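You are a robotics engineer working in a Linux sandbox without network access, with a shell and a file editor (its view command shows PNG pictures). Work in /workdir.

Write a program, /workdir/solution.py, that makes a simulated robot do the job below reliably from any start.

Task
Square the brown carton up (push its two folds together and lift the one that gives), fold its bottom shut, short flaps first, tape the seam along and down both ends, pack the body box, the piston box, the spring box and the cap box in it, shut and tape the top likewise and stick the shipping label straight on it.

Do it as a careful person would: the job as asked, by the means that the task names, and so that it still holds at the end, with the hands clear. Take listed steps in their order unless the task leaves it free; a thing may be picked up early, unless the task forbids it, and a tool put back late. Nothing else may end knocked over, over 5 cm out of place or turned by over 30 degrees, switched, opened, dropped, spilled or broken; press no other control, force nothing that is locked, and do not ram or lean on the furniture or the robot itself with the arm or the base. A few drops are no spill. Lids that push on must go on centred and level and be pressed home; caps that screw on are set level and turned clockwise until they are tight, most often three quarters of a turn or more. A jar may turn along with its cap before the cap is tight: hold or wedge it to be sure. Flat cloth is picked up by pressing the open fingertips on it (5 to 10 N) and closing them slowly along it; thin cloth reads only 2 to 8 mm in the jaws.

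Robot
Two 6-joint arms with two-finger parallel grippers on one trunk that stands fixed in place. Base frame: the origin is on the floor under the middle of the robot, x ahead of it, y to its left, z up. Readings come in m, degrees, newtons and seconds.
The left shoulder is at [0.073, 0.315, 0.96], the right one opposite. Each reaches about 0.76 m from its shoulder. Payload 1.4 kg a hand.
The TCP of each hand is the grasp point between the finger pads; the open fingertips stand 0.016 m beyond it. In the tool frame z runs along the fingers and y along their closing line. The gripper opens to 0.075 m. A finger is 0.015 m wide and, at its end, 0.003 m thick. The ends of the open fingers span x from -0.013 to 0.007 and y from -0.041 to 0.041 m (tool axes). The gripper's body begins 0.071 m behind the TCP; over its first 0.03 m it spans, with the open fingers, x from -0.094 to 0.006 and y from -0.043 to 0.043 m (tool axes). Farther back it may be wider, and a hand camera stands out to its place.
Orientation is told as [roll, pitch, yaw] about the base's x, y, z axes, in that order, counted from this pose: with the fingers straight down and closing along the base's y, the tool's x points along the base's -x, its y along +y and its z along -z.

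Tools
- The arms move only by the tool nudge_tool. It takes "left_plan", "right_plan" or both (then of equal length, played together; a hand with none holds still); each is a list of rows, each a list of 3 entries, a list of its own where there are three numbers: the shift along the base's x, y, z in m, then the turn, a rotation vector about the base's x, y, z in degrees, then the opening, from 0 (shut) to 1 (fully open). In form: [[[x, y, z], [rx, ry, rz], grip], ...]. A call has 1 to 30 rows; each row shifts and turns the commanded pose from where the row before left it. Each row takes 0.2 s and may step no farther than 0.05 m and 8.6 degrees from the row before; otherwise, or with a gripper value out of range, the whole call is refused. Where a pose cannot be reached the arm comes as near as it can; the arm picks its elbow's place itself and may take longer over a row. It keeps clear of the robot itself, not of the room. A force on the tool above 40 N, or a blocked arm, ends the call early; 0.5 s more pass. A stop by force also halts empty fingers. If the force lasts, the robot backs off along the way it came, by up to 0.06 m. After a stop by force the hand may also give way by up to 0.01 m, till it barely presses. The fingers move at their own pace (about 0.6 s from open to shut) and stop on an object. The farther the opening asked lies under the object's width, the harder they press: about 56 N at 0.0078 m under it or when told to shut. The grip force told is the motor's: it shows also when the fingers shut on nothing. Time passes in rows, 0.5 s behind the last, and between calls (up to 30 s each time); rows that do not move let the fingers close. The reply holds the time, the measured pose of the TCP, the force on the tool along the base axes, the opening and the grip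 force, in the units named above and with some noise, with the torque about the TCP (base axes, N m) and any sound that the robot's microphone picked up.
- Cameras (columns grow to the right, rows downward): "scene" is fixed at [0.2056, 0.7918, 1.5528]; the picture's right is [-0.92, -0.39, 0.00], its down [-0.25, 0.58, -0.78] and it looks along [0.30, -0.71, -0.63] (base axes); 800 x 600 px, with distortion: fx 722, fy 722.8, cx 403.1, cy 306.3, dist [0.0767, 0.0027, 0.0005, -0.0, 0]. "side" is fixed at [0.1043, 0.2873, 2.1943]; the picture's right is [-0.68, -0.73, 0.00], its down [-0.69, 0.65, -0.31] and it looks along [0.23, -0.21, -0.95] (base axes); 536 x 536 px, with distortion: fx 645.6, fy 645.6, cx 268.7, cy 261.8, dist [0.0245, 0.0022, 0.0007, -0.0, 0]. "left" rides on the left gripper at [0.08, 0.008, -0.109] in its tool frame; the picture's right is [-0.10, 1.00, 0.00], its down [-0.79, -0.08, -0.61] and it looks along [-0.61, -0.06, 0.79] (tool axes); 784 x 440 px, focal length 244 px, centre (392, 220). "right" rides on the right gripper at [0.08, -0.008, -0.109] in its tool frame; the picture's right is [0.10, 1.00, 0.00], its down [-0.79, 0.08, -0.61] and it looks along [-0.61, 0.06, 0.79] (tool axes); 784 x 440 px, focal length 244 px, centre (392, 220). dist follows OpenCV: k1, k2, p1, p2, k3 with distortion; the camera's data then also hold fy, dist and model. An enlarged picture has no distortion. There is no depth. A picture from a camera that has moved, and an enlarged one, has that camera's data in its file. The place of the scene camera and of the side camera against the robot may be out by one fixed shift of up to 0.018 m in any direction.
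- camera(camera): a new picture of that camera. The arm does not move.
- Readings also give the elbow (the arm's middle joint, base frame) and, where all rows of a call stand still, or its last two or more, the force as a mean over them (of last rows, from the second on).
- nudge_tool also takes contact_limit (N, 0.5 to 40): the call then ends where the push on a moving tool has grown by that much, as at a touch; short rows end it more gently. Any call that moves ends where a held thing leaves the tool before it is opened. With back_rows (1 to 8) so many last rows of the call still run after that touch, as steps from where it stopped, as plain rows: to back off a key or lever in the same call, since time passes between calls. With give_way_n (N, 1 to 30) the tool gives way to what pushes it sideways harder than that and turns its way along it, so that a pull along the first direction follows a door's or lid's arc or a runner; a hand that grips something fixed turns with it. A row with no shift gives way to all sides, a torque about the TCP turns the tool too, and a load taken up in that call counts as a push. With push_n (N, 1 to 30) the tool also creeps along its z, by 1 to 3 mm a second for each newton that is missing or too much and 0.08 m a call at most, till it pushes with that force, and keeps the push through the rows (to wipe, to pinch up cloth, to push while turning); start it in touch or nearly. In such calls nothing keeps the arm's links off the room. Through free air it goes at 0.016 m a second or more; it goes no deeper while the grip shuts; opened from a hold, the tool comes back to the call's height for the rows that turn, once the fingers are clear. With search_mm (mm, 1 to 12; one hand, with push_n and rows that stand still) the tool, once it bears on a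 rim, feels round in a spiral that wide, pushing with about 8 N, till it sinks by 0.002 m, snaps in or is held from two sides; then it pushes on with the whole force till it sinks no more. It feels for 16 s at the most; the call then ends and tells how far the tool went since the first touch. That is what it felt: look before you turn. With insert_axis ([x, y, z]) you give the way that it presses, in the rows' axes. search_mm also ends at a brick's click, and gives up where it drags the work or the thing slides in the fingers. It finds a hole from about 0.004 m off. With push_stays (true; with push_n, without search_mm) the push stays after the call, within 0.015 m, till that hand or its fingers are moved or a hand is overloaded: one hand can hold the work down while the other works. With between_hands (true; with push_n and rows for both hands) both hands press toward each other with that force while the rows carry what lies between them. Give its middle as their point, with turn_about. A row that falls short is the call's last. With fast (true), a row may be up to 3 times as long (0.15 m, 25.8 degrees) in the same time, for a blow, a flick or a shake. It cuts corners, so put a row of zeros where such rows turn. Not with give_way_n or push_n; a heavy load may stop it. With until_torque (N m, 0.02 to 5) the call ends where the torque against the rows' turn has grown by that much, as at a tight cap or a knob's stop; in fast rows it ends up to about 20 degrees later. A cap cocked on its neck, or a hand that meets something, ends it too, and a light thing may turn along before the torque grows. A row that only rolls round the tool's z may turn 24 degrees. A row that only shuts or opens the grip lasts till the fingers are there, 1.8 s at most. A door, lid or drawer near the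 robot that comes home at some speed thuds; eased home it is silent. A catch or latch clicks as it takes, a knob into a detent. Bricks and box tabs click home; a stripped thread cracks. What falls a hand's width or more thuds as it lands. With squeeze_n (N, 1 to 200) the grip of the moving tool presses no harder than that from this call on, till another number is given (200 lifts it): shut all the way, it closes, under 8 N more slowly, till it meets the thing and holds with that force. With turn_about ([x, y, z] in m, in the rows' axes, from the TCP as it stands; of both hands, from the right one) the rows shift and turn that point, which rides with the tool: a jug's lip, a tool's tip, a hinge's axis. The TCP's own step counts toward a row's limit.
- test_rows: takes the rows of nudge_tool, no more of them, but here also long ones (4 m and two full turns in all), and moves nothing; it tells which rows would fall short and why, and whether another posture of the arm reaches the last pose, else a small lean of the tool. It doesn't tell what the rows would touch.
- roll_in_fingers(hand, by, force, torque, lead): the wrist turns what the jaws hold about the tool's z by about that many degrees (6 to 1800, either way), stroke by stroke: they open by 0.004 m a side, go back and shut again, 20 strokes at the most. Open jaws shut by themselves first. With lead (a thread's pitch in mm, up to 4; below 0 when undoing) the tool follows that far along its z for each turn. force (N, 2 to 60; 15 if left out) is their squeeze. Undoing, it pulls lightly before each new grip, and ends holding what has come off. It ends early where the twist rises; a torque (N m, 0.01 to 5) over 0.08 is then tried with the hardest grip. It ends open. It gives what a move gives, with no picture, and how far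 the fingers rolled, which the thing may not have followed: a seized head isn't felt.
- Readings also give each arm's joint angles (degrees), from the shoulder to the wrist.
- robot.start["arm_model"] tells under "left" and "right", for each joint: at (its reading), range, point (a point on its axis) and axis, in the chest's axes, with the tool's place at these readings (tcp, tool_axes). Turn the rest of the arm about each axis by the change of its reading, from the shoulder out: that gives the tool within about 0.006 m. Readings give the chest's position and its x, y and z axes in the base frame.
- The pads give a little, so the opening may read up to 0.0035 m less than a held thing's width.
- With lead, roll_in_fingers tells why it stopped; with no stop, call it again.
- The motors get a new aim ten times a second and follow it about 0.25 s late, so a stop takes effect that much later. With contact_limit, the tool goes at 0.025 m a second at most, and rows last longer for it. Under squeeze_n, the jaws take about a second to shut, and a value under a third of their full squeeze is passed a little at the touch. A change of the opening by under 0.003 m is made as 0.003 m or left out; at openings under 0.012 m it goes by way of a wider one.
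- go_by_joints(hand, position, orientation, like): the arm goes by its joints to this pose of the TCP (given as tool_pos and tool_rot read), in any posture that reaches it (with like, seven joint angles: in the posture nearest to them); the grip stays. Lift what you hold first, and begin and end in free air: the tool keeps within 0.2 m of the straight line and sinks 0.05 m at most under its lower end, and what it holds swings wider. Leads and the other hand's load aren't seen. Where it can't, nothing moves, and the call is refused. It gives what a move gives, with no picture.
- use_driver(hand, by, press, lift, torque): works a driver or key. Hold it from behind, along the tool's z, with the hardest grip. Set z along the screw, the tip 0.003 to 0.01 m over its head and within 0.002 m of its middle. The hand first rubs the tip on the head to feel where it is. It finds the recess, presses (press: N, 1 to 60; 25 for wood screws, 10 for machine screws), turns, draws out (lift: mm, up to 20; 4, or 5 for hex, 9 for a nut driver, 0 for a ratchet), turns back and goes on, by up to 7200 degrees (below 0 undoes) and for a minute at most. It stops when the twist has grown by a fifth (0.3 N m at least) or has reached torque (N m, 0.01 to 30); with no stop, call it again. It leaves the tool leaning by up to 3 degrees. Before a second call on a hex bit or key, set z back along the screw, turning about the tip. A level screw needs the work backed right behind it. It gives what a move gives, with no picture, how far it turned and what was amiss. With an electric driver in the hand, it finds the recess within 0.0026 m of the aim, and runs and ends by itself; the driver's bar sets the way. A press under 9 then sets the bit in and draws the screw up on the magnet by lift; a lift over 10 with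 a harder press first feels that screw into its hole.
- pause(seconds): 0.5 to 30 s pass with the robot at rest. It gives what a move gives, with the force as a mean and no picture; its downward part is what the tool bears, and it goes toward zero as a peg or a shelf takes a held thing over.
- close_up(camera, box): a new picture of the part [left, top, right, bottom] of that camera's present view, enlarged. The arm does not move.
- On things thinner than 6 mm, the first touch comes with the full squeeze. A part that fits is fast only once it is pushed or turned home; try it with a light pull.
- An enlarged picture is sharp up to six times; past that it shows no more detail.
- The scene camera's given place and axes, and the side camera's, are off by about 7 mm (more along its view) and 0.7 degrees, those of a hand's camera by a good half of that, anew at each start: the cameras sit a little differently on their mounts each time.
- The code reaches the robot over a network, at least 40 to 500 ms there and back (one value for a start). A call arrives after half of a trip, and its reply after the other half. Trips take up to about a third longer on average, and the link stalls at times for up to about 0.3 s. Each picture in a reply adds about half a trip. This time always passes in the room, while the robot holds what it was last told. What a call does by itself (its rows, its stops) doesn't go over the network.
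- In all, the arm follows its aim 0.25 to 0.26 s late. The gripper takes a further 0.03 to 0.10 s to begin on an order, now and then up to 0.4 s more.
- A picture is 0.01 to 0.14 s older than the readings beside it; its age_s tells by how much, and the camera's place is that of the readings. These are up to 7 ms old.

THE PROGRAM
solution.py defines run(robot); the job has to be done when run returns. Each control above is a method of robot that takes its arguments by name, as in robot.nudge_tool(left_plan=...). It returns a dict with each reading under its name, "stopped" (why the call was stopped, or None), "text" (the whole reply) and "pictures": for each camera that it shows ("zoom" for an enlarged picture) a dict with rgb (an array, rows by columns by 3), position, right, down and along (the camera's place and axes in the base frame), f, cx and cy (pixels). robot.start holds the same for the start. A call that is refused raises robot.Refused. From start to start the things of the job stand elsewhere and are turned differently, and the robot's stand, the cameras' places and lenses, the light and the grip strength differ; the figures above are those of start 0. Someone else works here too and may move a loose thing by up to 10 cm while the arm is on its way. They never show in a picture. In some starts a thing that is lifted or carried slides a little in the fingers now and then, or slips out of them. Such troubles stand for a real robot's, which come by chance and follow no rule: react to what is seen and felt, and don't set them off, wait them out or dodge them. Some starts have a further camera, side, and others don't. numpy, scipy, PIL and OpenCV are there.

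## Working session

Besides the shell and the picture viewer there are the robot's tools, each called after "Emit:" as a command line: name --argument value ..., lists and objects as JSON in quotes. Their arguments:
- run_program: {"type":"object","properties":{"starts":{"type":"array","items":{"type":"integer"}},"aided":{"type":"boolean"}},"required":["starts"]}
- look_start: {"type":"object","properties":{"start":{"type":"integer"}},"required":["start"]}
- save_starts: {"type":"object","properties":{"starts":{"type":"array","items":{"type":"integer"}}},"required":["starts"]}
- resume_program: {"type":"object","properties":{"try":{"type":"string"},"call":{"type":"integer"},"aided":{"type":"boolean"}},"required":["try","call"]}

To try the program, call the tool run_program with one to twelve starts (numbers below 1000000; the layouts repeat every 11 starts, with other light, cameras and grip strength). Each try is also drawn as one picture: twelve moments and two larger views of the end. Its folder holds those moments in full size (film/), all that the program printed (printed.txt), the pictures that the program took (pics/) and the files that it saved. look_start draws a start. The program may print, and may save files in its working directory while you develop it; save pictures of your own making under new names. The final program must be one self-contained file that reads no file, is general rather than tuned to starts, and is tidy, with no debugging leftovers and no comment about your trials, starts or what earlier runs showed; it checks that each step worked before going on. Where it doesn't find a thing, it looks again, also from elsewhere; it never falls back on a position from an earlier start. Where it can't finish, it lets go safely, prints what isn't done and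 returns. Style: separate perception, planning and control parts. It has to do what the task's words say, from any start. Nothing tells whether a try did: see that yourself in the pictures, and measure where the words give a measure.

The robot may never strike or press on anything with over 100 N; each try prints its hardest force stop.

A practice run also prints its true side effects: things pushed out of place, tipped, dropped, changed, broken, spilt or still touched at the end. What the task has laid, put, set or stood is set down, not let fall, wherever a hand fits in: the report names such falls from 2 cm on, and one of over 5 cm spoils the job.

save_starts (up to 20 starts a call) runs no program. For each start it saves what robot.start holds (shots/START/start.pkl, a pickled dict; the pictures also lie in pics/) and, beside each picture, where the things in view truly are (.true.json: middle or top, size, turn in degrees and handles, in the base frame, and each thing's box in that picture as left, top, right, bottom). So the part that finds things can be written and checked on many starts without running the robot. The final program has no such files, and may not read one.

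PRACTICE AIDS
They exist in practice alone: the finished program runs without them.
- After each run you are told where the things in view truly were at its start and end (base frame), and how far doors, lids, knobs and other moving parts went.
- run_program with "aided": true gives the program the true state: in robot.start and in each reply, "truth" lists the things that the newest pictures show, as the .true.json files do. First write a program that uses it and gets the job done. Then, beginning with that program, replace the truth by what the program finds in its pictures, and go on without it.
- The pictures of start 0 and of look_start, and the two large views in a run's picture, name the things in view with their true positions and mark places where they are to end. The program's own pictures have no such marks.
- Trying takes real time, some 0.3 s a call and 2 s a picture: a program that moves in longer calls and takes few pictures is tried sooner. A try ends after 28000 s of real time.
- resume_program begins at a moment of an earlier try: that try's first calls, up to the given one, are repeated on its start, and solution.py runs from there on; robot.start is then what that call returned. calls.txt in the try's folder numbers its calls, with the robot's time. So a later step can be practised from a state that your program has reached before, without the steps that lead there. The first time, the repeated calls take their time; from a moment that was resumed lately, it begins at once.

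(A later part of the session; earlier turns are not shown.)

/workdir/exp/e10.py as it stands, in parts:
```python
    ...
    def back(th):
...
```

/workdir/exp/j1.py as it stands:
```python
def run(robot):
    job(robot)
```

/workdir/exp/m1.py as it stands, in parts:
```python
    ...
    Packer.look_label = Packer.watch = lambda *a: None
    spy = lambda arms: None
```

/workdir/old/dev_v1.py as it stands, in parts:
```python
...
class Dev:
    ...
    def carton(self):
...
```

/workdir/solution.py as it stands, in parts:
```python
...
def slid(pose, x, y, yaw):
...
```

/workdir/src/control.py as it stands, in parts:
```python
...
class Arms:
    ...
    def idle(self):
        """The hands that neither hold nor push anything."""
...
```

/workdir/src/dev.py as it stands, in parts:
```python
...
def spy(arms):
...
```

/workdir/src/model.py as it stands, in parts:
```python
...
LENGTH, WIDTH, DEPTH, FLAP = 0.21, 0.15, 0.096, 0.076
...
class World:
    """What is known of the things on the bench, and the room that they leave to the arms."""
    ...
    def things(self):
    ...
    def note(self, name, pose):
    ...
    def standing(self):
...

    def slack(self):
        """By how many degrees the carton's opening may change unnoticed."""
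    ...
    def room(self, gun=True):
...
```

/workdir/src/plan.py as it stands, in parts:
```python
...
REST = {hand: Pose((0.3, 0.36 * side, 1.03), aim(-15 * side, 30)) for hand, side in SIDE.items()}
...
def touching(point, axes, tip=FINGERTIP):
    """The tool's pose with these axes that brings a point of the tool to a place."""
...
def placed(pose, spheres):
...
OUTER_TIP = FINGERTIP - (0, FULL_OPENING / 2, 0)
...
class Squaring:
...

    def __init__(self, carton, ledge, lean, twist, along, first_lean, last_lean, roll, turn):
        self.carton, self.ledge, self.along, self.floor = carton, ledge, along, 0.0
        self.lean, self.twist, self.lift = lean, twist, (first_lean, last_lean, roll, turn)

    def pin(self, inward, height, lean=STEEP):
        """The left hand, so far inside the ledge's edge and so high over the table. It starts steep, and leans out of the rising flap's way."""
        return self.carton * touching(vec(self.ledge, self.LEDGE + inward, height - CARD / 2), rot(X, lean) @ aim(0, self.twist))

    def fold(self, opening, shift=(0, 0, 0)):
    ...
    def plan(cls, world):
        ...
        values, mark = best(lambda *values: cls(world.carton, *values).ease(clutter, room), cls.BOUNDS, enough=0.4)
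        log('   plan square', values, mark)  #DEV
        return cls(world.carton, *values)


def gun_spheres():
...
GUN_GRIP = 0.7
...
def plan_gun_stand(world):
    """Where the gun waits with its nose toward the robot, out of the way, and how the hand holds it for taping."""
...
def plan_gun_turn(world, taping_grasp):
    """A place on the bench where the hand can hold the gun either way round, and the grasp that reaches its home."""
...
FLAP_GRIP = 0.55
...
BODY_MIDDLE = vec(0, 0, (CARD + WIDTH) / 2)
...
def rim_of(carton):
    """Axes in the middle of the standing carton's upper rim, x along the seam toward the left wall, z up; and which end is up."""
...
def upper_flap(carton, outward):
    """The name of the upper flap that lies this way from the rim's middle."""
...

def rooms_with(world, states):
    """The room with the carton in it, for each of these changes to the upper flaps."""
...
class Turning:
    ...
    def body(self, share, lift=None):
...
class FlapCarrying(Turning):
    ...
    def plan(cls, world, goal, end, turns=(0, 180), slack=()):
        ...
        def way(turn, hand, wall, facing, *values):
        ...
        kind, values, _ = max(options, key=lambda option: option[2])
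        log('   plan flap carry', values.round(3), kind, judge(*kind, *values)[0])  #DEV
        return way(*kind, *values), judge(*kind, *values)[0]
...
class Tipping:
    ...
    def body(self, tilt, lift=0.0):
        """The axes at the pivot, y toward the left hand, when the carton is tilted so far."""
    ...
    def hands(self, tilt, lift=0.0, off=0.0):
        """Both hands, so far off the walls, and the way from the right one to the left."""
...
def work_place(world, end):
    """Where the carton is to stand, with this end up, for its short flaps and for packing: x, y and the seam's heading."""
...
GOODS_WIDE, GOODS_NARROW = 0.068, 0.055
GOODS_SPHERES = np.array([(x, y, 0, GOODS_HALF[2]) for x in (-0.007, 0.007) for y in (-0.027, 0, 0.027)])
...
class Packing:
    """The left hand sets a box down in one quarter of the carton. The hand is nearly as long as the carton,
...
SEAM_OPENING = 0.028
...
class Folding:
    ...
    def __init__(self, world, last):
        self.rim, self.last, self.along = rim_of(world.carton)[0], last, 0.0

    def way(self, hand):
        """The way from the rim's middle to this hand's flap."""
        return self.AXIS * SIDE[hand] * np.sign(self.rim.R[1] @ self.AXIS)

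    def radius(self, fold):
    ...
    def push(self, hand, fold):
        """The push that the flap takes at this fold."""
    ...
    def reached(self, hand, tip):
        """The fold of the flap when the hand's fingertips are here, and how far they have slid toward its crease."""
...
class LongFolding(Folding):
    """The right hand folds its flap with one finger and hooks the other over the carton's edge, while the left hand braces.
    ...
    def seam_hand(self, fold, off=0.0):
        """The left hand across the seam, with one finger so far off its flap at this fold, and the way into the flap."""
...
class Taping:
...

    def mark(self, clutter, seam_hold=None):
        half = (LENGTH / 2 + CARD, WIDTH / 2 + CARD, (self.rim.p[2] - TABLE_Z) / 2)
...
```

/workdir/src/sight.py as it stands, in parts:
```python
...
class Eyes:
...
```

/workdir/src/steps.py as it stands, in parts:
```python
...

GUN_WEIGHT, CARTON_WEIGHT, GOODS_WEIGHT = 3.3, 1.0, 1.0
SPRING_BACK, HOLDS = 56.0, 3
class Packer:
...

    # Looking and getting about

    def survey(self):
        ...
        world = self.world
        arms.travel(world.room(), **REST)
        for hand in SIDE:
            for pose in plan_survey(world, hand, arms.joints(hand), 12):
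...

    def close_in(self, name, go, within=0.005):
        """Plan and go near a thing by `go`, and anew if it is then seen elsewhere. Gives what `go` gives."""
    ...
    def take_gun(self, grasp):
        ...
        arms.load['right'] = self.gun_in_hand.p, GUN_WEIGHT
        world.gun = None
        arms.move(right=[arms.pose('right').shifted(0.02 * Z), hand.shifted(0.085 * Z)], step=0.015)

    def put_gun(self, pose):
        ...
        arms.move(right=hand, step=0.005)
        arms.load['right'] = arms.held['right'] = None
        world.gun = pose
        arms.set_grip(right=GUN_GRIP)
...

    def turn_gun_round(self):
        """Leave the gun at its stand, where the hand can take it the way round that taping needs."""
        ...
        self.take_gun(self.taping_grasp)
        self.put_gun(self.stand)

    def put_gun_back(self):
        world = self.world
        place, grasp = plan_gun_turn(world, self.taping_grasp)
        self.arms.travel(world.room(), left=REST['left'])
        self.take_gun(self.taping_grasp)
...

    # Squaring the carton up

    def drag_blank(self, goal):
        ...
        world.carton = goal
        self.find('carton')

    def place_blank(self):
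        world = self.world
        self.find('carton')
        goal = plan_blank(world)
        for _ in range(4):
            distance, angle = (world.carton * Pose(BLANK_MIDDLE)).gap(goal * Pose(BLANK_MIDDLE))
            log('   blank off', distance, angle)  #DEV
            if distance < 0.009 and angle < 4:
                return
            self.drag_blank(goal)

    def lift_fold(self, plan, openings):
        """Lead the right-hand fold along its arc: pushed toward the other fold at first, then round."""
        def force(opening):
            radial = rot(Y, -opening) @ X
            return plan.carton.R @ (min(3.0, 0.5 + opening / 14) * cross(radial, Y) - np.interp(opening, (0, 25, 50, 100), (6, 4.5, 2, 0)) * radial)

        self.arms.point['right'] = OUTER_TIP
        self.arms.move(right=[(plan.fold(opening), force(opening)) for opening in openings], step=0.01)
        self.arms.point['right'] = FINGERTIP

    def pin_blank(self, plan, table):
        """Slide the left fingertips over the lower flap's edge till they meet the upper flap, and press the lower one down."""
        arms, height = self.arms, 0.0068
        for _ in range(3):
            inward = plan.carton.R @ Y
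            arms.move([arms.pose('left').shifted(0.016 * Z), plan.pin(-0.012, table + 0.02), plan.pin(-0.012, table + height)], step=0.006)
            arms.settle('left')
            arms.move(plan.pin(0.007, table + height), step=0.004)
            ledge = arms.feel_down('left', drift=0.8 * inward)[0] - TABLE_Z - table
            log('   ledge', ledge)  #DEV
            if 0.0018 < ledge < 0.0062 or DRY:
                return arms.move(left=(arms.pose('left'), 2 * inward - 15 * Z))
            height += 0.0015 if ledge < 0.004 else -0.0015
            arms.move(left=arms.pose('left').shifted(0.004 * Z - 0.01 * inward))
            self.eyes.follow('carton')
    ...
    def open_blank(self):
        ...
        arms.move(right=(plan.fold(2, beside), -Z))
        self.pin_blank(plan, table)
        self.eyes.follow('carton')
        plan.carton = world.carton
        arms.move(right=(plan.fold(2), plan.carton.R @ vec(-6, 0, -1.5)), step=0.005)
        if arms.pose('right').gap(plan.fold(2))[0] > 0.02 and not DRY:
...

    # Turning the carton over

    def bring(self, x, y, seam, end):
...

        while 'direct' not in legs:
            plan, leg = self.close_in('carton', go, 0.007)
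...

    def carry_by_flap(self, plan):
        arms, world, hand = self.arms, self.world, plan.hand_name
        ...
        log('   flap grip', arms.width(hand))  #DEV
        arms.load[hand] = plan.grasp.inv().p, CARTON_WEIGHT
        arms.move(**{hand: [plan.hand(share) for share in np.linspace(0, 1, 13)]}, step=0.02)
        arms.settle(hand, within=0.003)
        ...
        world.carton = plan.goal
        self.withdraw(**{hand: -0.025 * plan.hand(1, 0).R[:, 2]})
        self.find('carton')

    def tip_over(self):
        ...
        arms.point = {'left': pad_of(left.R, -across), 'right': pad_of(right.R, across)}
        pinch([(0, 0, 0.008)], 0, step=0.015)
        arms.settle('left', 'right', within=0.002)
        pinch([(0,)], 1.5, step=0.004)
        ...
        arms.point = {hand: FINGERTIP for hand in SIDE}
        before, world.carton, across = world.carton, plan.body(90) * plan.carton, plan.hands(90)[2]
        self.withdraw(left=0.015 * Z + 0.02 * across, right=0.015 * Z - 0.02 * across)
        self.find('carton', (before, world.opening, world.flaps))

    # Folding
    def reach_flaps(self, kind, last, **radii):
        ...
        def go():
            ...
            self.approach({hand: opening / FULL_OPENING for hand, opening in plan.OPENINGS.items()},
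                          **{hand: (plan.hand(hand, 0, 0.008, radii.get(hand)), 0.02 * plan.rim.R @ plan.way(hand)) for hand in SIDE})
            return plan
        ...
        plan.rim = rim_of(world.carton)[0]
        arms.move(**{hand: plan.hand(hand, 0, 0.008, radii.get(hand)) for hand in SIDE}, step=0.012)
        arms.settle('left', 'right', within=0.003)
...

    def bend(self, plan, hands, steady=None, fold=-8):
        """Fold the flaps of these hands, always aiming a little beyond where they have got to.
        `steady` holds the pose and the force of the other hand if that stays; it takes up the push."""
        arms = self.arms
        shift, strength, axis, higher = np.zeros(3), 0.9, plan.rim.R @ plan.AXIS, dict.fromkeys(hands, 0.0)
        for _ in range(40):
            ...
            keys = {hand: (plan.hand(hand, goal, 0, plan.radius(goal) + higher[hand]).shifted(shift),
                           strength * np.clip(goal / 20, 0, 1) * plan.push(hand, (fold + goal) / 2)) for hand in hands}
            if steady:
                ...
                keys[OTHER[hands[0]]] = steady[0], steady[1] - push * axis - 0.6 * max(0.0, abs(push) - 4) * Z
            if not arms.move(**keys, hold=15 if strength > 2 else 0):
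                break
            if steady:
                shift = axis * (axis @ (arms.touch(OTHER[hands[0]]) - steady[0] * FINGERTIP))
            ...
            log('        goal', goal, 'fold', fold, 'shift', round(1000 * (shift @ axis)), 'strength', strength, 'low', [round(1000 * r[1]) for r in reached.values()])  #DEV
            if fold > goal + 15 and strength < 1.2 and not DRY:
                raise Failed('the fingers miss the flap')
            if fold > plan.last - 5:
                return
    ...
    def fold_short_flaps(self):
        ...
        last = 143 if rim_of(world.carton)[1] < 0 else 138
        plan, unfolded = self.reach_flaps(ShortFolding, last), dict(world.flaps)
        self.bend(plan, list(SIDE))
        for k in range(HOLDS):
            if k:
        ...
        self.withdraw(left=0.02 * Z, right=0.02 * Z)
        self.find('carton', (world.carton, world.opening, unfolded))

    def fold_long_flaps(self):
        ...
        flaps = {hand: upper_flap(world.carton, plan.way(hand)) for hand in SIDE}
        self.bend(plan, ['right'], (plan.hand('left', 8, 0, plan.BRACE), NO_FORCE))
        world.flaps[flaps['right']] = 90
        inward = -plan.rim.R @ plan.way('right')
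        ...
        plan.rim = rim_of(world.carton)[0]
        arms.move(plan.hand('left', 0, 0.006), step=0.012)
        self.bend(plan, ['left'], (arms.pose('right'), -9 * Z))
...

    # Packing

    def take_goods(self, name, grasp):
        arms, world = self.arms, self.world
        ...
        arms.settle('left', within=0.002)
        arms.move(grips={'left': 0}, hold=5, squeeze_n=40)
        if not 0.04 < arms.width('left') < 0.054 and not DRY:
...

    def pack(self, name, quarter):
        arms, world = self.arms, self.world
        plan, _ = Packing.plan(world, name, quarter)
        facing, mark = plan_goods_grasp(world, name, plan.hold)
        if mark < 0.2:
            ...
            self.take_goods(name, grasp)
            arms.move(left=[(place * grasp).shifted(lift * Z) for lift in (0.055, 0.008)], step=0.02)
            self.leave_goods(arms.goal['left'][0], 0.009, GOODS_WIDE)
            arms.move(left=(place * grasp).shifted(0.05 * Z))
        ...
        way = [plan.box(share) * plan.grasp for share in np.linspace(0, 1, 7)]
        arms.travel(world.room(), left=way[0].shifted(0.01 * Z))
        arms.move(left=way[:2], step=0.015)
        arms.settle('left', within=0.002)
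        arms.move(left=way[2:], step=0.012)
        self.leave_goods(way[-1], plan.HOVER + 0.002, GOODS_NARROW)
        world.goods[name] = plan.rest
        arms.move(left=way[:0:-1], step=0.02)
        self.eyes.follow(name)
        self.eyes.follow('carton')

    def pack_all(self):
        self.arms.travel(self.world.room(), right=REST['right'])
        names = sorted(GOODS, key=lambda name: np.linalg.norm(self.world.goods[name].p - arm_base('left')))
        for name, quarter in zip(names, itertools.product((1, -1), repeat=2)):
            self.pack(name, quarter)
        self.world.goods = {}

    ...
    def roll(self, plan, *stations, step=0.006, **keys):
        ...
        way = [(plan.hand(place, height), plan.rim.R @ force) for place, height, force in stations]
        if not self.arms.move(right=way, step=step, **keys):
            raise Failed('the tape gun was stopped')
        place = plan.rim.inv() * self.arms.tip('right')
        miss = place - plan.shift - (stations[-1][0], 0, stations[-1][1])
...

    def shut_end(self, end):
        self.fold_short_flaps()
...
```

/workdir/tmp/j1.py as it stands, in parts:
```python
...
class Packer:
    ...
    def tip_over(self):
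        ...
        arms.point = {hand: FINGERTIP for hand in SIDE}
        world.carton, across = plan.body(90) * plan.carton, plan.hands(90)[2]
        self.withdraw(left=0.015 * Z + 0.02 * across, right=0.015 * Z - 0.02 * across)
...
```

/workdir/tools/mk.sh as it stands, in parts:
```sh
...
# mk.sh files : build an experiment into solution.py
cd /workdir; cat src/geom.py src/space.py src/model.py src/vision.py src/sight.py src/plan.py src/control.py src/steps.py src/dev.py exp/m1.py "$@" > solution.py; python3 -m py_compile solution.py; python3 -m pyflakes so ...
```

```bash
cd /workdir; cat > tmp/e.py <<'EOF'
exec(open('tmp/ed1.py').read())
P = 'src/plan.py'
sub(P, '''        return self.AXIS * SIDE[hand] * np.sign(self.rim.R[1] @ self.AXIS)
''', '''        return side_way(self.rim, self.AXIS, hand)
''')
sub(P, '''        self.rim, self.last, self.along = rim_of(world.carton)[0], last, 0.0
''', '''        self.rim, self.last, self.along = rim_of(world.carton)[0], last, 0.0
        self.first = {hand: max(0.0, world.flaps.get(upper_flap(world.carton, self.way(hand)), 0.0) - 6) for hand in SIDE}
''')
sub(P, '''def rooms_with(''', '''def side_way(rim, axis, hand):
    """The way along this axis of the rim that leads to this hand's side."""
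    return axis * SIDE[hand] * np.sign(rim.R[1] @ axis)


def rooms_with(''')

S = 'src/steps.py'
between(S, "GUN_WEIGHT, CARTON_WEIGHT", "    # Looking and getting about", '''GUN_WEIGHT, CARTON_WEIGHT, GOODS_WEIGHT = 4.0, 1.0, 1.0
SPRING_BACK, HOLDS = 56.0, 3


class Packer:
    def __init__(self, robot):
        self.arms, self.world = Arms(robot), World()
        self.eyes = Eyes(self.arms, self.world)
        self.stand = self.taping_grasp = self.gun_in_hand = self.seam_hold = None
        self.taken = None  # the thing in a hand: its name, where it lay and how it is held
        self.maybe = []  # further states (pose, opening, flaps) that a mishap may have left the carton in

    # Mishaps

    def attempt(self, step, *args, tries=3):
        """Do a step; after a mishap, let go and do it again."""
        for left in reversed(range(tries)):
            self.maybe = []
            try:
                return step(*args)
            except Failed as trouble:
                if not left:
                    raise
                print('Trying again:', trouble)
                log('!! RETRY', _N[0], step.__name__, trouble)  #DEV
                self.let_go()

    def let_go(self):
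        """Take the hands off the work, put back what they hold, and see how the carton stands."""
        arms, world = self.arms, self.world
        arms.point = dict.fromkeys(SIDE, FINGERTIP)
        for hand in SIDE:
            if arms.held[hand] is None or arms.width(hand) < 0.01:
                arms.held[hand] = arms.load[hand] = None
        arms.move(**{hand: arms.pose(hand) for hand in SIDE}, squeeze_n=200)
        arms.set_grip(**{hand: max(arms.grip[hand], 0.3) if hand in arms.idle() else 0 for hand in SIDE})
        self.withdraw(**{hand: 0.02 * Z - 0.04 * arms.pose(hand).R[:, 2] if hand in arms.idle() else 0.05 * Z for hand in SIDE})
        self.eyes.follow('carton', *self.maybe)
        arms.travel(world.room(), **{hand: REST[hand] for hand in arms.idle()})
        if self.taken:
            self.put_back(*self.taken)
        self.find('carton', *self.maybe)

    def put_back(self, name, place, grasp):
        """Return a thing to where it lay, or see where it is if it has left the hand."""
        arms, hand = self.arms, 'right' if name == 'gun' else 'left'
        if arms.held[hand] is None:
            self.taken = None
            below = self.lost * grasp.inv()
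            self.world.note(name, Pose((*below.p[:2], place.p[2]), rot(Z, heading(below.R[:, 0]))))
            self.find(name, (place, self.world.opening, self.world.flaps))
        elif name == 'gun':
            self.put_gun(place)
        else:
            self.return_goods(name, place, grasp)
        arms.travel(self.world.room(), **REST)

''')
sub(S, '''        arms.point = dict.fromkeys(SIDE, FINGERTIP)
        for hand in SIDE:
''', '''        arms.point, stopped_at = dict.fromkeys(SIDE, FINGERTIP), {hand: arms.pose(hand) for hand in SIDE}
        for hand in SIDE:
''')
sub(S, "        arms.move(**{hand: arms.pose(hand) for hand in SIDE}, squeeze_n=200)\n", "        arms.move(**stopped_at)\n")
sub(S, "self.put_back(*self.taken)", "self.put_back(stopped_at, *self.taken)")
sub(S, "def put_back(self, name,", "def put_back(self, stopped_at, name,")
sub(S, "self.lost * grasp", "stopped_at[hand] * grasp")
between(S, "        arms.travel(world.room(), **REST)\n        if self.eyes.follow(name, *states):", "    def close_in(", '''        idle, target = arms.idle(), world.things()[name].p
        arms.travel(world.room(), **{hand: REST[hand] for hand in idle})
        if self.eyes.follow(name, *states):
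            return
        for hand in idle:
            arms.travel(world.room(), **{hand: plan_look(world.room(), hand, target, target + (-0.14, 0.2 * SIDE[hand], 0.27), arms.shape(hand))})
            found = self.eyes.follow(name, *states)
            arms.travel(world.room(), **{hand: REST[hand]})
            if found:
                return
        raise Failed('the %s is not to be seen' % name)

''')
# the gun
sub(S, '''        world.gun = None
        arms.move(right=[arms''', '''        self.taken, world.gun = ('gun', world.gun, grasp), None
        arms.move(right=[arms''')
sub(S, '''        arms.load['right'] = arms.held['right'] = None
        world.gun = pose''', '''        arms.load['right'] = arms.held['right'] = self.taken = None
        world.gun = pose''')
between(S, "    def turn_gun_round(self):", "    # Squaring the carton up", '''    def move_gun(self, grasp, place):
        self.take_gun(grasp)
        self.put_gun(place)

    def turn_gun_round(self):
        """Leave the gun at its stand, where the hand can take it the way round that taping needs."""
        world = self.world

        def go():
            world.gun_home = world.gun
            self.stand, self.taping_grasp = plan_gun_stand(world)
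            place, grasp = plan_gun_turn(world, self.taping_grasp)
            self.arms.travel(world.room(), REST['left'], (world.gun * grasp).shifted(0.075 * Z), {'left': 0, 'right': GUN_GRIP})
            return grasp, place

        self.attempt(self.move_gun, *self.close_in('gun', go, 0.015))
        self.attempt(self.move_gun, self.taping_grasp, self.stand)

    def put_gun_back(self):
        world = self.world
        place, grasp = plan_gun_turn(world, self.taping_grasp)
        self.arms.travel(world.room(), left=REST['left'])
        self.attempt(self.move_gun, self.taping_grasp, place)
        self.attempt(self.move_gun, grasp, world.gun_home)

''')
# squaring
between(S, "    def lift_fold(self", "    def pin_blank(", '''    def lift_fold(self, plan, openings, pinned):
        """Lead the right-hand fold along its arc, pushed toward the other fold at first. The pinning hand leans out of the way."""
        def force(opening):
            radial = rot(Y, -opening) @ X
            return plan.carton.R @ (min(3.0, 0.5 + opening / 14) * cross(radial, Y) - np.interp(opening, (0, 25, 50, 100), (5, 4, 2, 0)) * radial)

        def pin(opening):
            lean = np.interp(opening, (20, 32), (0, plan.lean - plan.first_lean))
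            axes, along = rot(plan.carton.R[:, 0], lean) @ pinned.R, plan.carton.R[:, 0]
            return touching(pinned * FINGERTIP, axes), plan.pin_force(plan.first_lean + lean) - 0.5 * (force(opening) @ along) * along

        self.arms.point['right'] = OUTER_TIP
        self.arms.move([pin(opening) for opening in openings], [(plan.fold(opening), force(opening)) for opening in openings], step=0.01)
        self.arms.point['right'] = FINGERTIP

''')
sub(S, "return arms.move(left=(arms.pose('left'), 2 * inward - 15 * Z))", "arms.move(left=(arms.pose('left'), plan.pin_force(plan.first_lean)))\n                return arms.goal['left'][0]")
sub(S, "        self.pin_blank(plan, table)\n", "        pinned = self.pin_blank(plan, table)\n")
between(S, "        arms.move(right=(plan.fold(2), plan.carton.R @ vec(-6, 0, -1.5))", "    # Turning the carton over", '''        start = max(2.0, world.opening - 8)
        if start > 2:
            arms.move(right=[plan.fold(opening, beside) for opening in np.linspace(2, start, 4)], step=0.02)
        if start < 20:
            arms.move(right=(plan.fold(start), plan.carton.R @ vec(-5, 0, -1.5)), step=0.005)
            if arms.pose('right').gap(plan.fold(start))[0] > 0.02 and not DRY:
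                raise Failed('the blank slides away')
            self.lift_fold(plan, np.linspace(start, 24, 5)[1:], pinned)
            if not self.eyes.follow('carton', (world.carton, 21, {})) or world.opening < 8:
                self.lift_fold(plan, [16, 8, 2], pinned)
                raise Failed('the carton did not open')
            start = 24
        self.over_bend(plan, start, pinned)

    def over_bend(self, plan, start, pinned):
        """Bend the walls well past square, as they spring back, till they stay square."""
        arms, world = self.arms, self.world
        for _ in range(3):
            self.lift_fold(plan, [start + 4, start + 8, *np.linspace(start + 8, 138, 9)[1:]], pinned)
            arms.wait(12)
            arms.move(right=[plan.fold(opening) for opening in np.linspace(138, 90, 5)[1:]] + [plan.fold(85, (0.025, 0, 0.01))], step=0.02)
            world.opening, self.maybe = 88, [(world.carton, opening, {}) for opening in (65, 40, 15)]
            self.eyes.follow('carton', *self.maybe)
            if world.opening > 85 or world.carton.gap(plan.carton)[0] > 0.02:
                break
            start = world.opening - 10
        arms.push(left=-1 * Z)
        arms.move(arms.pose('left').shifted(0.03 * Z).backed(0.04), plan.fold(85, (0.04, 0, 0.05)))
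        self.find('carton', *self.maybe)
        if world.opening < 82:
            raise Failed('the carton does not stay square')

    def square_up(self):
        if self.world.opening < 8:
            self.place_blank()
            self.mark('blank')  #DEV
        self.open_blank()

''')
sub(P, "        self.lean, self.twist, self.lift = lean, twist, (first_lean, last_lean, roll, turn)\n", "        self.first_lean, self.lean, self.twist, self.lift = self.STEEP, lean, twist, lift\n")
sub(P, "along, first_lean, last_lean, roll, turn):", "along, *lift):")
sub(P, "def pin(self, inward, height, lean=STEEP):", "def pin(self, inward, height, lean=None):")
sub(P, "rot(X, lean) @ aim(0, self.twist))\n", '''rot(X, lean or self.first_lean) @ aim(0, self.twist))

    def pin_force(self, lean):
        return self.carton.R @ vec(0, lean / 6, -15)
''')
sub(P, '''        log('   plan square', values, mark)  #DEV
        return cls(world.carton, *values)''', '''        log('   plan square', values, mark)  #DEV
        plan = cls(world.carton, *values)
        plan.first_lean = plan.STEEP if world.opening < 20 else plan.lean
        return plan''')
# carrying
between(S, "        while 'direct' not in legs:", "    def carry_by_flap(", '''        while len(legs) < 5:
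            plan, leg = self.close_in('carton', go, 0.007)
            self.carry_by_flap(plan)
            legs.append(leg)
            distance, angle = (world.carton * Pose(BODY_MIDDLE)).gap(plan.goal * Pose(BODY_MIDDLE))
            if leg == 'direct' and distance < 0.025 and angle < 10:
                return
        raise Failed('the carton does not get to its place')

''')
sub(S, '''        arms.load[hand] = plan.grasp.inv().p, CARTON_WEIGHT
''', '''        if not 0.0007 < arms.width(hand) < 0.009 and not DRY:
            raise Failed('the flap is not in the hand')
        arms.load[hand], self.maybe = (plan.grasp.inv().p, CARTON_WEIGHT), [(pose, world.opening, world.flaps) for pose in (world.carton, plan.goal)]
''')
sub(S, '''        self.withdraw(**{hand: -0.025 * plan.hand(1, 0).R[:, 2]})
        self.find('carton')''', '''        self.withdraw(**{hand: -0.025 * plan.hand(1, 0).R[:, 2]})
        self.find('carton', *self.maybe[:1])''')
sub(S, '''        pinch([(0, 0, 0.008)], 0, step=0.015)
''', '''        over = plan.body(90) * Pose(plan.STRUT * (1, 0, -0.35), rot(Y, 90)) * Pose(-plan.STRUT * (1, 0, -0.35)) * plan.carton
        self.maybe = [(pose, world.opening, world.flaps) for pose in (world.carton, plan.body(90) * plan.carton)]
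        pinch([(0, 0, 0.008)], 0, step=0.015)
''')
sub(S, "        over = plan.body(90) * Pose(plan.STRUT * (1, 0, -0.35), rot(Y, 90)) * Pose(-plan.STRUT * (1, 0, -0.35)) * plan.carton\n", "")
sub(S, "        before, world.carton, across = world.carton, plan.body(90) * plan.carton, plan.hands(90)[2]", "        world.carton, across = plan.body(90) * plan.carton, plan.hands(90)[2]")
sub(S, "        self.find('carton', (before, world.opening, world.flaps))\n", '''        self.find('carton', *self.maybe[:1])
        if world.standing():
            raise Failed('the carton did not tip over')
''')
# folding
sub(S, "(plan.hand(hand, 0, 0.008, radii.get(hand)), 0.02", "(plan.hand(hand, plan.first[hand], 0.008, radii.get(hand)), 0.02")
sub(S, "{hand: plan.hand(hand, 0, 0.008, radii.get(hand)) for", "{hand: plan.hand(hand, plan.first[hand], 0.008, radii.get(hand)) for")
sub(S, "def bend(self, plan, hands, steady=None, fold=-8):", "def bend(self, plan, hands, steady=None, fold=None):")
sub(S, '''        arms = self.arms
        shift, strength''', '''        arms, first = self.arms, min(plan.first[hand] for hand in hands)
        fold = fold or first - 8
        shift, strength''')
sub(S, "np.clip(goal / 20, 0, 1)", "np.clip((goal - first) / 20, 0, 1)")
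sub(S, '''            if not arms.move(**keys, hold=15 if strength > 2 else 0):
                break
''', '''            arms.move(**keys, hold=15 if strength > 2 else 0)
''')
sub(S, '''            if fold > goal + 15 and strength < 1.2 and not DRY:
                raise Failed('the fingers miss the flap')
''', '''            if (fold > goal + 18 or max(abs(low) for _, low in reached.values()) > 0.02) and not DRY:
                raise Failed('the fingers slip off the flap')
''')
between(S, "        plan, unfolded = self.reach_flaps", "        self.bend(plan, list(SIDE))\n", '''        if world.opening < 80:
            raise Failed('the carton is not square')
        plan = self.reach_flaps(ShortFolding, last)
        self.maybe = self.with_flaps(X, (30, 30), (75, 75))
''')
sub(S, "        self.find('carton', (world.carton, world.opening, unfolded))\n", '''        self.find('carton')

    def with_flaps(self, axis, *pairs):
        """States of the carton with the left and right upper flaps along this axis of the rim at these folds."""
        world = self.world
        flaps = [upper_flap(world.carton, side_way(rim_of(world.carton)[0], axis, hand)) for hand in SIDE]
        return [(world.carton, world.opening, {**world.flaps, **dict(zip(flaps, pair))}) for pair in pairs]

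    def crease(self, flap):
        arms, world = self.arms, self.world

        def go():
            plan = Creasing.plan(world, flap)
            hand = plan.hand_name
            arms.travel(world.room(), **{OTHER[hand]: REST[OTHER[hand]], hand: plan.hand(0, 0.06)}, grips={hand: FLAP_GRIP})
            return plan

        plan = self.close_in('carton', go, 0.007)
        hand, plan.carton, self.maybe = plan.hand_name, world.carton, self.with_flaps(Y, (0, 25))
        arms.move(**{hand: plan.hand(0)}, step=0.015)
        arms.settle(hand, within=0.002)
        arms.set_grip(**{hand: 0})
        arms.point[hand] = plan.hand(30).inv() * (rim_of(world.carton)[0] * (0.03 * side_way(rim_of(world.carton)[0], Y, 'right')))
        arms.move(**{hand: [(plan.hand(fold), -8 * Z) for fold in np.linspace(0, plan.LAST, 6)]}, turn=3)
        for more in (4, 8, 12):
            log('   creased', plan.fold(arms.pose(hand)))  #DEV
            if plan.fold(arms.pose(hand)) < plan.LAST:
                arms.move(**{hand: (plan.hand(plan.LAST + more), -8 * Z)}, turn=2)
        spy(arms)  #DEV
        arms.wait(6)
        arms.move(**{hand: [(plan.hand(40), -4 * Z), plan.hand(28)]}, turn=3)
        arms.point[hand], world.flaps[flap] = FINGERTIP, 28
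        arms.set_grip(**{hand: FLAP_GRIP})
        arms.move(**{hand: plan.hand(28, 0.06)}, step=0.02)
        arms.travel(world.room(), **{hand: REST[hand]})
        self.find('carton')
''')
sub(S, '''        self.bend(plan, ['right'], (plan.hand('left', 8, 0, plan.BRACE), NO_FORCE))
''', '''        self.maybe = self.with_flaps(Y, (0, 20), (0, 50), (50, 50), (90, 90))
        self.bend(plan, ['right'], (plan.hand('left', plan.first['left'] + 8, 0, plan.BRACE), NO_FORCE))
''')
sub(S, "arms.move(plan.hand('left', 0, 0.006), step=0.012)", "arms.move(plan.hand('left', plan.first['left'], 0.006), step=0.012)")
sub(S, '''    # Packing

''', '''    def hold_seam(self):
        """Press on flaps that are shut already."""
        arms, world = self.arms, self.world

        def go():
            pose = LongFolding.plan(world, 90)[0].seam_hand(90)[0]
            arms.travel(world.room(), left=pose.shifted(0.04 * Z), grips={'left': SEAM_OPENING / FULL_OPENING})
            return pose

        self.seam_hold = self.close_in('carton', go, 0.008)
        arms.move(left=[self.seam_hold.shifted(0.004 * Z), (self.seam_hold, -15 * Z)], step=0.012)

    # Packing

''')
between(S, "        arms.move(grips={'left': 0}, hold=5, squeeze_n=40)", "    def pack(self", '''        arms.set_grip(left=0)
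        if not 0.04 < arms.width('left') < 0.054 and not DRY:
            raise Failed('the %s is not in the hand' % name)
        self.taken, self.patch = (name, world.goods.pop(name), grasp), self.eyes.patch('left', name, grasp.inv())
        arms.held['left'], arms.load['left'] = placed(grasp.inv(), GOODS_SPHERES), (grasp.inv().p, GOODS_WEIGHT)
        arms.move(left=hand.shifted(0.055 * Z), step=0.015)
        self.check_goods()

    def check_goods(self):
        """Make sure that the box still lies in the fingers as it was taken."""
        name, _, grasp = self.taken
        patch = self.eyes.patch('left', name, grasp.inv())
        log('   held', _N[0], name, (patch & self.patch).sum() / max(1, (patch | self.patch).sum()), self.patch.sum(), T.get(name, {}).get('tilt'))  #DEV
        if (patch & self.patch).sum() < 0.6 * (patch | self.patch).sum() and not DRY:
            raise Failed('the %s has slid in the fingers' % name)

    def leave_goods(self, hand, sink, opening):
        """From this pose, lower the held box on to what is under it and let go."""
        arms = self.arms
        arms.settle('left', within=0.002)
        if arms.pose('left').p[2] > hand.p[2] + 0.012:
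            raise Failed('the box does not go down')
        arms.held['left'] = arms.load['left'] = None
        arms.move(left=hand.shifted(-sink * Z), step=0.005)
        arms.move(grips={'left': opening / FULL_OPENING}, hold=2, squeeze_n=200)
        self.taken = None

    def return_goods(self, name, place, grasp):
        """Set a box that may hang down from the fingers on its far end, and lay it flat from there."""
        arms, hand = self.arms, place * grasp
        ahead = place.R[:, 1] * np.sign(hand.R[:, 0] @ place.R[:, 1]) * -np.sign(grasp.p @ grasp.R[:, 0])
        arms.held['left'] = np.vstack([arms.held['left'], [(*(arms.pose('left').R[2] * -depth), 0.025) for depth in (0.03, 0.06)]])
        arms.travel(self.world.room(), left=hand.shifted(0.04 * ahead + 0.09 * Z))
        arms.move(left=hand.shifted(0.04 * ahead + 0.055 * Z), step=0.015)
        arms.move(left=[hand.shifted(0.025 * ahead + 0.04 * Z), hand.shifted(0.008 * ahead + 0.02 * Z), hand.shifted(0.002 * Z)], step=0.005, squeeze_n=8)
        arms.held['left'] = arms.load['left'] = self.taken = None
        arms.move(grips={'left': 1}, hold=4, squeeze_n=200)
        arms.move(left=hand.shifted(0.05 * Z))
        self.world.goods[name] = place
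        self.find(name)

''')
sub(S, '''        plan, _ = Packing.plan(world, name, quarter)
''', '''        if world.holds(name):
            return
        self.find('carton')
        plan, _ = Packing.plan(world, name, quarter)
''')
sub(S, '''            arms.move(left=[(place * grasp).shifted(lift * Z) for lift in (0.055, 0.008)], step=0.02)
''', '''            arms.move(left=(place * grasp).shifted(0.055 * Z), step=0.02)
            self.taken = name, place, grasp
            self.check_goods()
            arms.move(left=(place * grasp).shifted(0.008 * Z), step=0.02)
''')
sub(S, '''        arms.travel(world.room(), left=way[0].shifted(0.01 * Z))
        arms.move(left=way[:2], step=0.015)
        arms.settle('left', within=0.002)
        arms.move(left=way[2:], step=0.012)
        self.leave_goods(way[-1], plan.HOVER + 0.002, GOODS_NARROW)
''', '''        arms.travel(world.room(), left=way[0].shifted(0.01 * Z))
        before = world.carton
        self.eyes.follow('carton')
        if before.gap(world.carton)[0] > 0.006:
            raise Failed('the carton has moved')
        try:
            arms.move(left=way[:2], step=0.015)
            arms.settle('left', within=0.002)
            self.check_goods()
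            arms.move(left=way[2:], step=0.012)
            self.check_goods()
            self.leave_goods(way[-1], plan.HOVER + 0.002, GOODS_NARROW)
        except Failed:
            arms.move(left=[pose for pose in way[::-1] if pose.p[2] > arms.pose('left').p[2]] + [way[0].shifted(0.01 * Z)], step=0.02)
            raise
''')
sub(S, "            self.pack(name, quarter)\n", "            self.attempt(self.pack, name, quarter, tries=4)\n")
sub('src/model.py', '''    def slack(self):''', '''    def holds(self, name):
        """Whether this box lies in the carton."""
        x, _, z = self.carton.inv() * self.goods[name].p
        return abs(x) < LENGTH / 2 and 0 < z < WIDTH

    def slack(self):''')
sub(S, '''        if not self.arms.move(right=way, step=step, **keys):
            raise Failed('the tape gun was stopped')
''', '''        self.arms.move(right=way, step=step, **keys)
''')
sub(S, '''        self.put_gun(self.stand)
        self.find('carton')
        self.watch()  #DEV
''', '''        self.put_gun(self.stand)
        self.find('carton', *self.with_flaps(Y, (50, 50)))
        self.watch()  #DEV
        if self.long_folds()['left'][1] < 75:
            raise Failed('the tape does not hold')
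''')
between(S, "    def shut_end(self", "    def mark(self", '''    def long_folds(self):
        """For each hand, the upper long flap on its side and that flap's fold."""
        world = self.world
        flaps = {hand: upper_flap(world.carton, side_way(rim_of(world.carton)[0], Y, hand)) for hand in SIDE}
        return {hand: (flap, world.flaps.get(flap, 0.0)) for hand, flap in flaps.items()}

    def seal(self):
        (_, left), (flap, right) = self.long_folds().values()
        if flap[1] > 0 and right < 15:
            self.crease(flap)
            self.mark('creased')  #DEV
        if min(left, right) < 75:
            self.fold_long_flaps()
        else:
            self.maybe = self.with_flaps(Y, (50, 50))
            self.hold_seam()
        self.mark('long%d' % flap[1])  #DEV
        self.tape_seam()

    def shut_end(self, end):
        self.attempt(self.fold_short_flaps)
        self.mark('short%d' % end)  #DEV
        self.attempt(self.bring, *Taping.place(self.world, self.taping_grasp, end))
        self.mark('turned%d' % end)  #DEV
        self.attempt(self.seal, tries=4)

    def turn_over(self):
        self.attempt(lambda: self.world.standing() and self.tip_over(), tries=4)
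        self.mark('over')  #DEV
        self.attempt(self.bring, *work_place(self.world, 1))

    def steps(self):
        return [('survey', self.survey), ('gun', self.turn_gun_round), ('square', lambda: self.attempt(self.square_up, tries=6)),
                ('up', lambda: self.attempt(self.bring, *work_place(self.world, -1))),
                ('bottom', lambda: self.shut_end(-1)), ('placed', self.turn_over), ('packed', self.pack_all), ('top', lambda: self.shut_end(1)),
                ('label', self.stick_label), ('home', self.put_gun_back), ('rest', lambda: self.arms.travel(self.world.room(), **REST))]

''')
sub('exp/m1.py', "    spy = lambda arms: None\n", "    spy = lambda arms: None\n    Eyes.patch = lambda *a: np.ones((4, 4), bool)\n")
EOF
python3 tmp/e.py; grep -h "flap grip" runs/06*/log.txt | awk '{printf "%s ", $3}'; tools/mk.sh exp/j1.py; cat tools/dry.py | head -60
```

```text
0.003 0.003 0.003 0.003 0.003 0.003 0.003 0.003 0.003 0.003 0.003 0.003 0.003 0.003 0.003 0.003 """dry.py start : run solution.py against a kinematic stand-in (static truth, start pictures)"""
import sys, os, pickle, json, glob, runpy
sys.path.insert(0,'/workdir/src')
from geom import *
n=int(sys.argv[1]); st=pickle.load(open(f'/workdir/shots/{n}/start.pkl','rb'))
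truth={}
for f in glob.glob(f'/workdir/shots/{n}/pics/*.true.json'):
    for t in json.load(open(f))['things']: truth[t['name']]=t
class R:
    class Refused(Exception): pass
    def __init__(s):
        s.start=dict(st,truth=list(truth.values())); s.P={h:Pose(st[h+'_tool_pos'],from_rpy(st[h+'_tool_rot'])) for h in SIDE}; s.t=0; s.w={h:0.075 for h in SIDE}; s.n=0
    def reply(s,pics={}):
        r=dict(s.start,stopped=None,text='clock',clock=s.t,pictures=pics); s.n+=1
        for h in SIDE: r[h+'_tool_pos']=s.P[h].p; r[h+'_tool_rot']=to_rpy(s.P[h].R); r[h+'_width']=s.w[h]
        return r
    def nudge_tool(s,**kw):
        for h in SIDE:
            rows=kw.get(h+'_plan') or []
            assert len(rows)<=30
            for p,w,g in rows:
                assert np.linalg.norm(p)<=0.05 and np.linalg.norm(w)<=8.6 and 0<=g<=1,(p,w,g)
                s.P[h]=Pose(s.P[h].p+p,from_rotvec(w)@s.P[h].R); s.w[h]=max(0.075*g,0.02 if h=="right" and s.P[h].p[2]<0.8 and s.w[h]<0.06 and s.w[h]>0.015 else 0)
        s.t+=0.5+0.2*max(len(kw.get(h+'_plan') or []) for h in SIDE)
        return s.reply()
    def go_by_joints(s,hand,position,orientation,**kw):
        s.P[hand]=Pose(position,from_rpy(orientation)); s.t+=3; return s.reply()
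    def camera(s,camera): return s.reply({camera:st['pictures'][camera]})
    def close_up(s,camera,box): return s.reply({'zoom':st['pictures'][camera]})
    def pause(s,seconds): s.t+=seconds; return s.reply()
D='/workdir/tmp/'+(sys.argv[2] if len(sys.argv)>2 else '')+'dry'; os.makedirs(D,exist_ok=True); os.chdir(D)
r=R(); runpy.run_path(sys.argv[3] if len(sys.argv)>3 else '/workdir/solution.py')['run'](r)
print('start',n,'calls',r.n,'t',round(r.t)); os.system('grep -h "!!" log.txt | grep -v "!! body"  | cut -c1-110 | head -12')
```

```bash
cd /workdir; cat > tmp/e.py <<'EOF'
exec(open('tmp/ed1.py').read())
S = 'src/steps.py'
between(S, "    def check_goods(self):", "    def pack(self", '''    def slid(self):
        """Whether the held box no longer lies in the fingers as it was taken."""
        name, _, grasp = self.taken
        patch = self.eyes.patch('left', name, grasp.inv())
        log('   held', _N[0], name, (patch & self.patch).sum() / max(1, (patch | self.patch).sum()), self.patch.sum(), T.get(name, {}).get('tilt'))  #DEV
        return (patch & self.patch).sum() < 0.6 * (patch | self.patch).sum()

    def check_goods(self):
        if self.slid():
            raise Failed('the box has slid in the fingers')

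    def leave_goods(self, hand, sink, opening):
        """From this pose, lower the held box on to what is under it and let go."""
        arms = self.arms
        arms.settle('left', within=0.002)
        if arms.pose('left').p[2] > hand.p[2] + 0.012:
            raise Failed('the box does not go down')
        arms.load['left'] = None
        arms.move(left=hand.shifted(-sink * Z), step=0.005)
        arms.move(grips={'left': opening / FULL_OPENING}, hold=3, squeeze_n=200)
        arms.held['left'] = self.taken = None

    def return_goods(self, name, place, grasp):
        """Put the held box back. One that hangs from the fingers is set on its far end and laid flat from there."""
        arms, hand, ahead = self.arms, place * grasp, -np.sign(grasp.p[1]) * place.R[:, 1]
        if self.slid():
            arms.held['left'] = np.vstack([arms.held['left'], [(*(arms.pose('left').R[2] * -depth), 0.025) for depth in (0.03, 0.06)]])
            arms.travel(self.world.room(), left=hand.shifted(0.04 * ahead + 0.09 * Z))
            arms.move(left=hand.shifted(0.04 * ahead + 0.055 * Z), step=0.015)
            arms.move(left=[hand.shifted(0.025 * ahead + 0.04 * Z), hand.shifted(0.008 * ahead + 0.02 * Z)], step=0.005, squeeze_n=8)
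        else:
            arms.travel(self.world.room(), left=hand.shifted(0.055 * Z))
        arms.move(left=hand.shifted(0.008 * Z), step=0.006)
        self.leave_goods(hand.shifted(0.008 * Z), 0.009, FULL_OPENING)
        arms.move(left=hand.shifted(0.05 * Z))
        self.world.goods[name] = place
        self.find(name)

''')
sub(S, "if before.gap(world.carton)[0] > 0.006:", "if before.gap(world.carton)[0] > 0.01:")
sub(S, "if not 0.0007 < arms.width(hand) < 0.009", "if not 0.001 < arms.width(hand) < 0.009")
sub(S, "self.gun_in_hand = self.seam_hold = None", "self.gun_in_hand = self.seam_hold = self.patch = None")
EOF
python3 tmp/e.py; tools/mk.sh exp/j1.py; cp solution.py tmp/sol.py; (tools/dryall.sh tmp/sol.py 0 2 4 6 8 10 &  tools/dryall.sh tmp/sol.py 1 3 5 7 9; wait) ; cat tmp/dry_{0,1,2,3,4,5,6,7,8,9,10}.out | cut -c1-100
```

```text
Still running in the background as job /tmp/bash_jobs.1000/e518b698bc75 (pid 14376).
```

```bash
cd /workdir; cat /tmp/bash_jobs.1000/e518b698bc75/stdout | cut -c1-90 | grep -v "^Trying" | head -70; for n in 0 1 2 3 4 5 6 7 8 9 10; do echo -n "$n: "; grep -E "^   plan (flap carry|square|crease|label|tip|tape place)" tmp/${n}dry/log.txt | sed -E "s/\[[^]]*\]//; s/ *plan //; s/flap carry/c/; s/[(),']//g; s/  */ /g; s/right/R/; s/left/L/" | tr '\n' ';'; echo; done
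```

```text
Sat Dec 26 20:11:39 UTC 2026
!! RETRY 302 pack the box does not go down
   !! margin 332 left 1.6 [ 23.  40.  50.  86.  81. 101.]
!! RETRY 377 pack the box does not go down
   !! margin 530 left -8.0 [17. 77. 14. 65. 66. 97.]
   !! arms 532 0.009
   !! arms 533 0.009
start 0 calls 582 t 1050
   !! arms 189 0.017
!! RETRY 296 pack the box does not go down
!! RETRY 369 pack the box does not go down
   !! arms 525 -0.01
   !! arms 526 -0.009
   !! arms 527 0.01
   !! arms 528 0.006
start 1 calls 573 t 1028
   !! margin 78 left -4.9 [-11.  46. 137. -93.   1.  90.]
   !! margin 79 left -4.8 [ -2.  46. 136. -92.  10.  90.]
   !! margin 80 left -3.9 [ -2.  46. 136. -92.  10.  90.]
   !! margin 81 left -3.9 [ -2.  46. 136. -92.  10.  90.]
   !! margin 82 left -3.9 [ -2.  46. 136. -92.  10.  90.]
   !! margin 83 left -3.9 [ -2.  46. 136. -92.  10.  90.]
   !! margin 84 left -1.0 [  9.  30.  81.  50.  47. 117.]
   !! margin 85 left 0.7 [  9.  30.  81.  50.  47. 117.]
   !! margin 86 left 0.7 [  9.  30.  81.  50.  47. 117.]
   !! margin 87 left 0.7 [  9.  30.  81.  50.  47. 117.]
   !! margin 88 left 0.7 [  9.  31.  86.  44.  47. 117.]
   !! margin 89 left 0.7 [  9.  31.  86.  44.  47. 117.]
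start 2 calls 564 t 1013
!! RETRY 356 pack the box does not go down
   !! arms 465 0.018
start 3 calls 559 t 994
   !! arms 200 0.015
!! RETRY 310 pack the box does not go down
!! RETRY 383 pack the box does not go down
   !! arms 539 0.019
start 4 calls 587 t 1057
!! RETRY 366 pack the box does not go down
   !! margin 521 left -8.0 [11. 86. 14. 29. 18. -5.]
start 5 calls 574 t 1029
!! RETRY 341 pack the box does not go down
   !! arms 450 0.006
   !! margin 491 left 1.6 [16. 76. 23. 49. 30.  3.]
start 6 calls 543 t 971
   !! arms 193 0.017
   !! route gap 0.01 ['left', 'right']
!! RETRY 287 pack the box does not go down
!! RETRY 360 pack the box does not go down
   !! arms 473 0.013
   !! margin 499 right -6.6 [ -44.    7.  161.  -31.   52. -125.]
   !! margin 500 right -6.6 [ -44.    7.  161.  -31.   52. -125.]
   !! margin 501 right -6.3 [ -39.   19.  159.  -44.   55. -120.]
   !! margin 502 right -2.3 [ -39.   19.  159.  -44.   55. -120.]
   !! margin 503 right -2.3 [ -39.   19.  159.  -44.   55. -120.]
   !! margin 504 right -2.3 [ -39.   19.  159.  -44.   55. -120.]
   !! margin 505 right -2.2 [ -38.   11.  157.  -35.   56. -120.]
start 7 calls 567 t 1011
!! RETRY 373 pack the box does not go down
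   !! arms 482 0.016
   !! arms 528 0.019
start 8 calls 577 t 1023
   !! margin 26 right -18.5 [ -2.  76.  14. 107.  90.  -4.]
   !! margin 27 right -11.3 [-2. 77. 29. 91. 90. -4.]
   !! margin 28 right -2.7 [-2. 77. 29. 91. 90. -4.]
   !! margin 29 right -2.7 [-2. 77. 29. 91. 90. -4.]
   !! margin 30 right -2.7 [-2. 77. 29. 91. 90. -4.]
   !! margin 31 right -2.0 [-2. 77. 31. 89. 90. -4.]
   !! margin 32 right -0.5 [-2. 77. 31. 89. 90. -4.]
   !! margin 33 right -17.5 [ -2.  77.  14. 105.  90.  -4.]
   !! margin 34 right -7.5 [  19.   33.  100.   48.   93. -103.]
0: square 1.132;c 180 L back 1 -0.102;c 270 R back 1 0.978;c 0 R front -1 1.195;tape place 0.19;c 0 L front 1 1.197;tip 0.36;c 0 L back -1 0.815;tape place 0.152;c 180 R front 1 1.199;crease L 1 0.638;label 1 1 -0.224;
1: square 0.903;c 180 R back 1 -1.38;c 180 R back 1 -0.882;c 0 L R 1 0.369;c 0 L back -1 -0.375;c 270 R back 1 0.433;c 0 R front -1 1.196;tape place 0.209;c 0 L front 1 1.199;tip 0.33;c 0 L back -1 0.766;tape place 0.174;c 180 R front 1 1.19;crease L 1 0.65;label 1 1 -0.326;
2: square 0.921;c 0 L back 1 -1.245;c 0 L back 1 -1.249;c 0 R right -1 0.218;c 0 L back 1 -1.03;c 0 L back 1 -0.942;c 0 L front 1 1.197;tape place 0.187;c 0 L front 1 1.19;tip 0.294;c 0 L back -1 0.783;tape place 0.063;c 0 L back 1 1.186;crease L 1 0.653;label 1 1 -0.963;
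3: square 1.112;c 0 R back 1 0.155;c 0 R back 1 0.196;c 0 R front -1 1.195;tape place 0.206;c 0 L front 1 1.192;tip 0.355;c 0 L back -1 0.805;tape place 0.166;c 0 L back 1 1.193;crease L 1 0.634;label 1 -1 0.183;
4: square 0.948;c 180 L back -1 -1.397;c 180 L back -1 -0.88;c 0 L R 1 0.332;c 0 R back 1 -0.229;c 270 R back 1 0.499;c 0 R front -1 1.197;tape place 0.206;c 0 L front 1 1.197;tip 0.357;c 0 L back -1 0.727;tape place 0.173;c 180 R front 1 1.189;crease L 1 0.619;label 1 -1 0.208;
5: square 1.127;c 0 R back 1 0.41;tape place 0.212;c 0 L front 1 1.198;tip 0.359;c 0 L back -1 0.811;tape place 0.164;c 180 R front 1 1.199;crease L 1 0.616;label 1 -1 -0.071;
6: square 1.083;c 0 R back 1 -0.51;c 0 R back -1 -0.304;c 0 L R 1 -0.554;c 0 L front 1 1.187;tape place 0.197;c 0 L front 1 1.198;tip 0.314;c 0 L back -1 0.799;tape place 0.084;c 0 L back 1 1.182;crease L 1 0.64;label 1 -1 0.209;
7: square 1.14;c 180 L back -1 -1.388;c 270 L back -1 -0.442;c 0 L R 1 0.181;c 0 R back 1 -0.335;c 315 R back 1 0.44;c 0 R front -1 1.196;tape place 0.208;c 0 L front 1 1.199;tip 0.353;c 0 L back -1 0.794;tape place 0.167;c 180 R front 1 1.196;crease L 1 0.643;label 1 1 -0.86;
8: square 1.112;c 0 R back 1 -0.002;c 315 R back 1 0.749;c 0 R front -1 1.195;tape place 0.213;c 0 L front 1 1.197;tip 0.351;c 0 L back -1 0.786;tape place 0.167;c 0 L back 1 1.191;crease L 1 0.619;label 1 -1 -0.282;
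9: square -0.686;c 180 R back -1 -1.001;c 135 R back 1 -1.258;c 0 L back -1 -0.129;c 180 R back 1 0.519;
10: 
```

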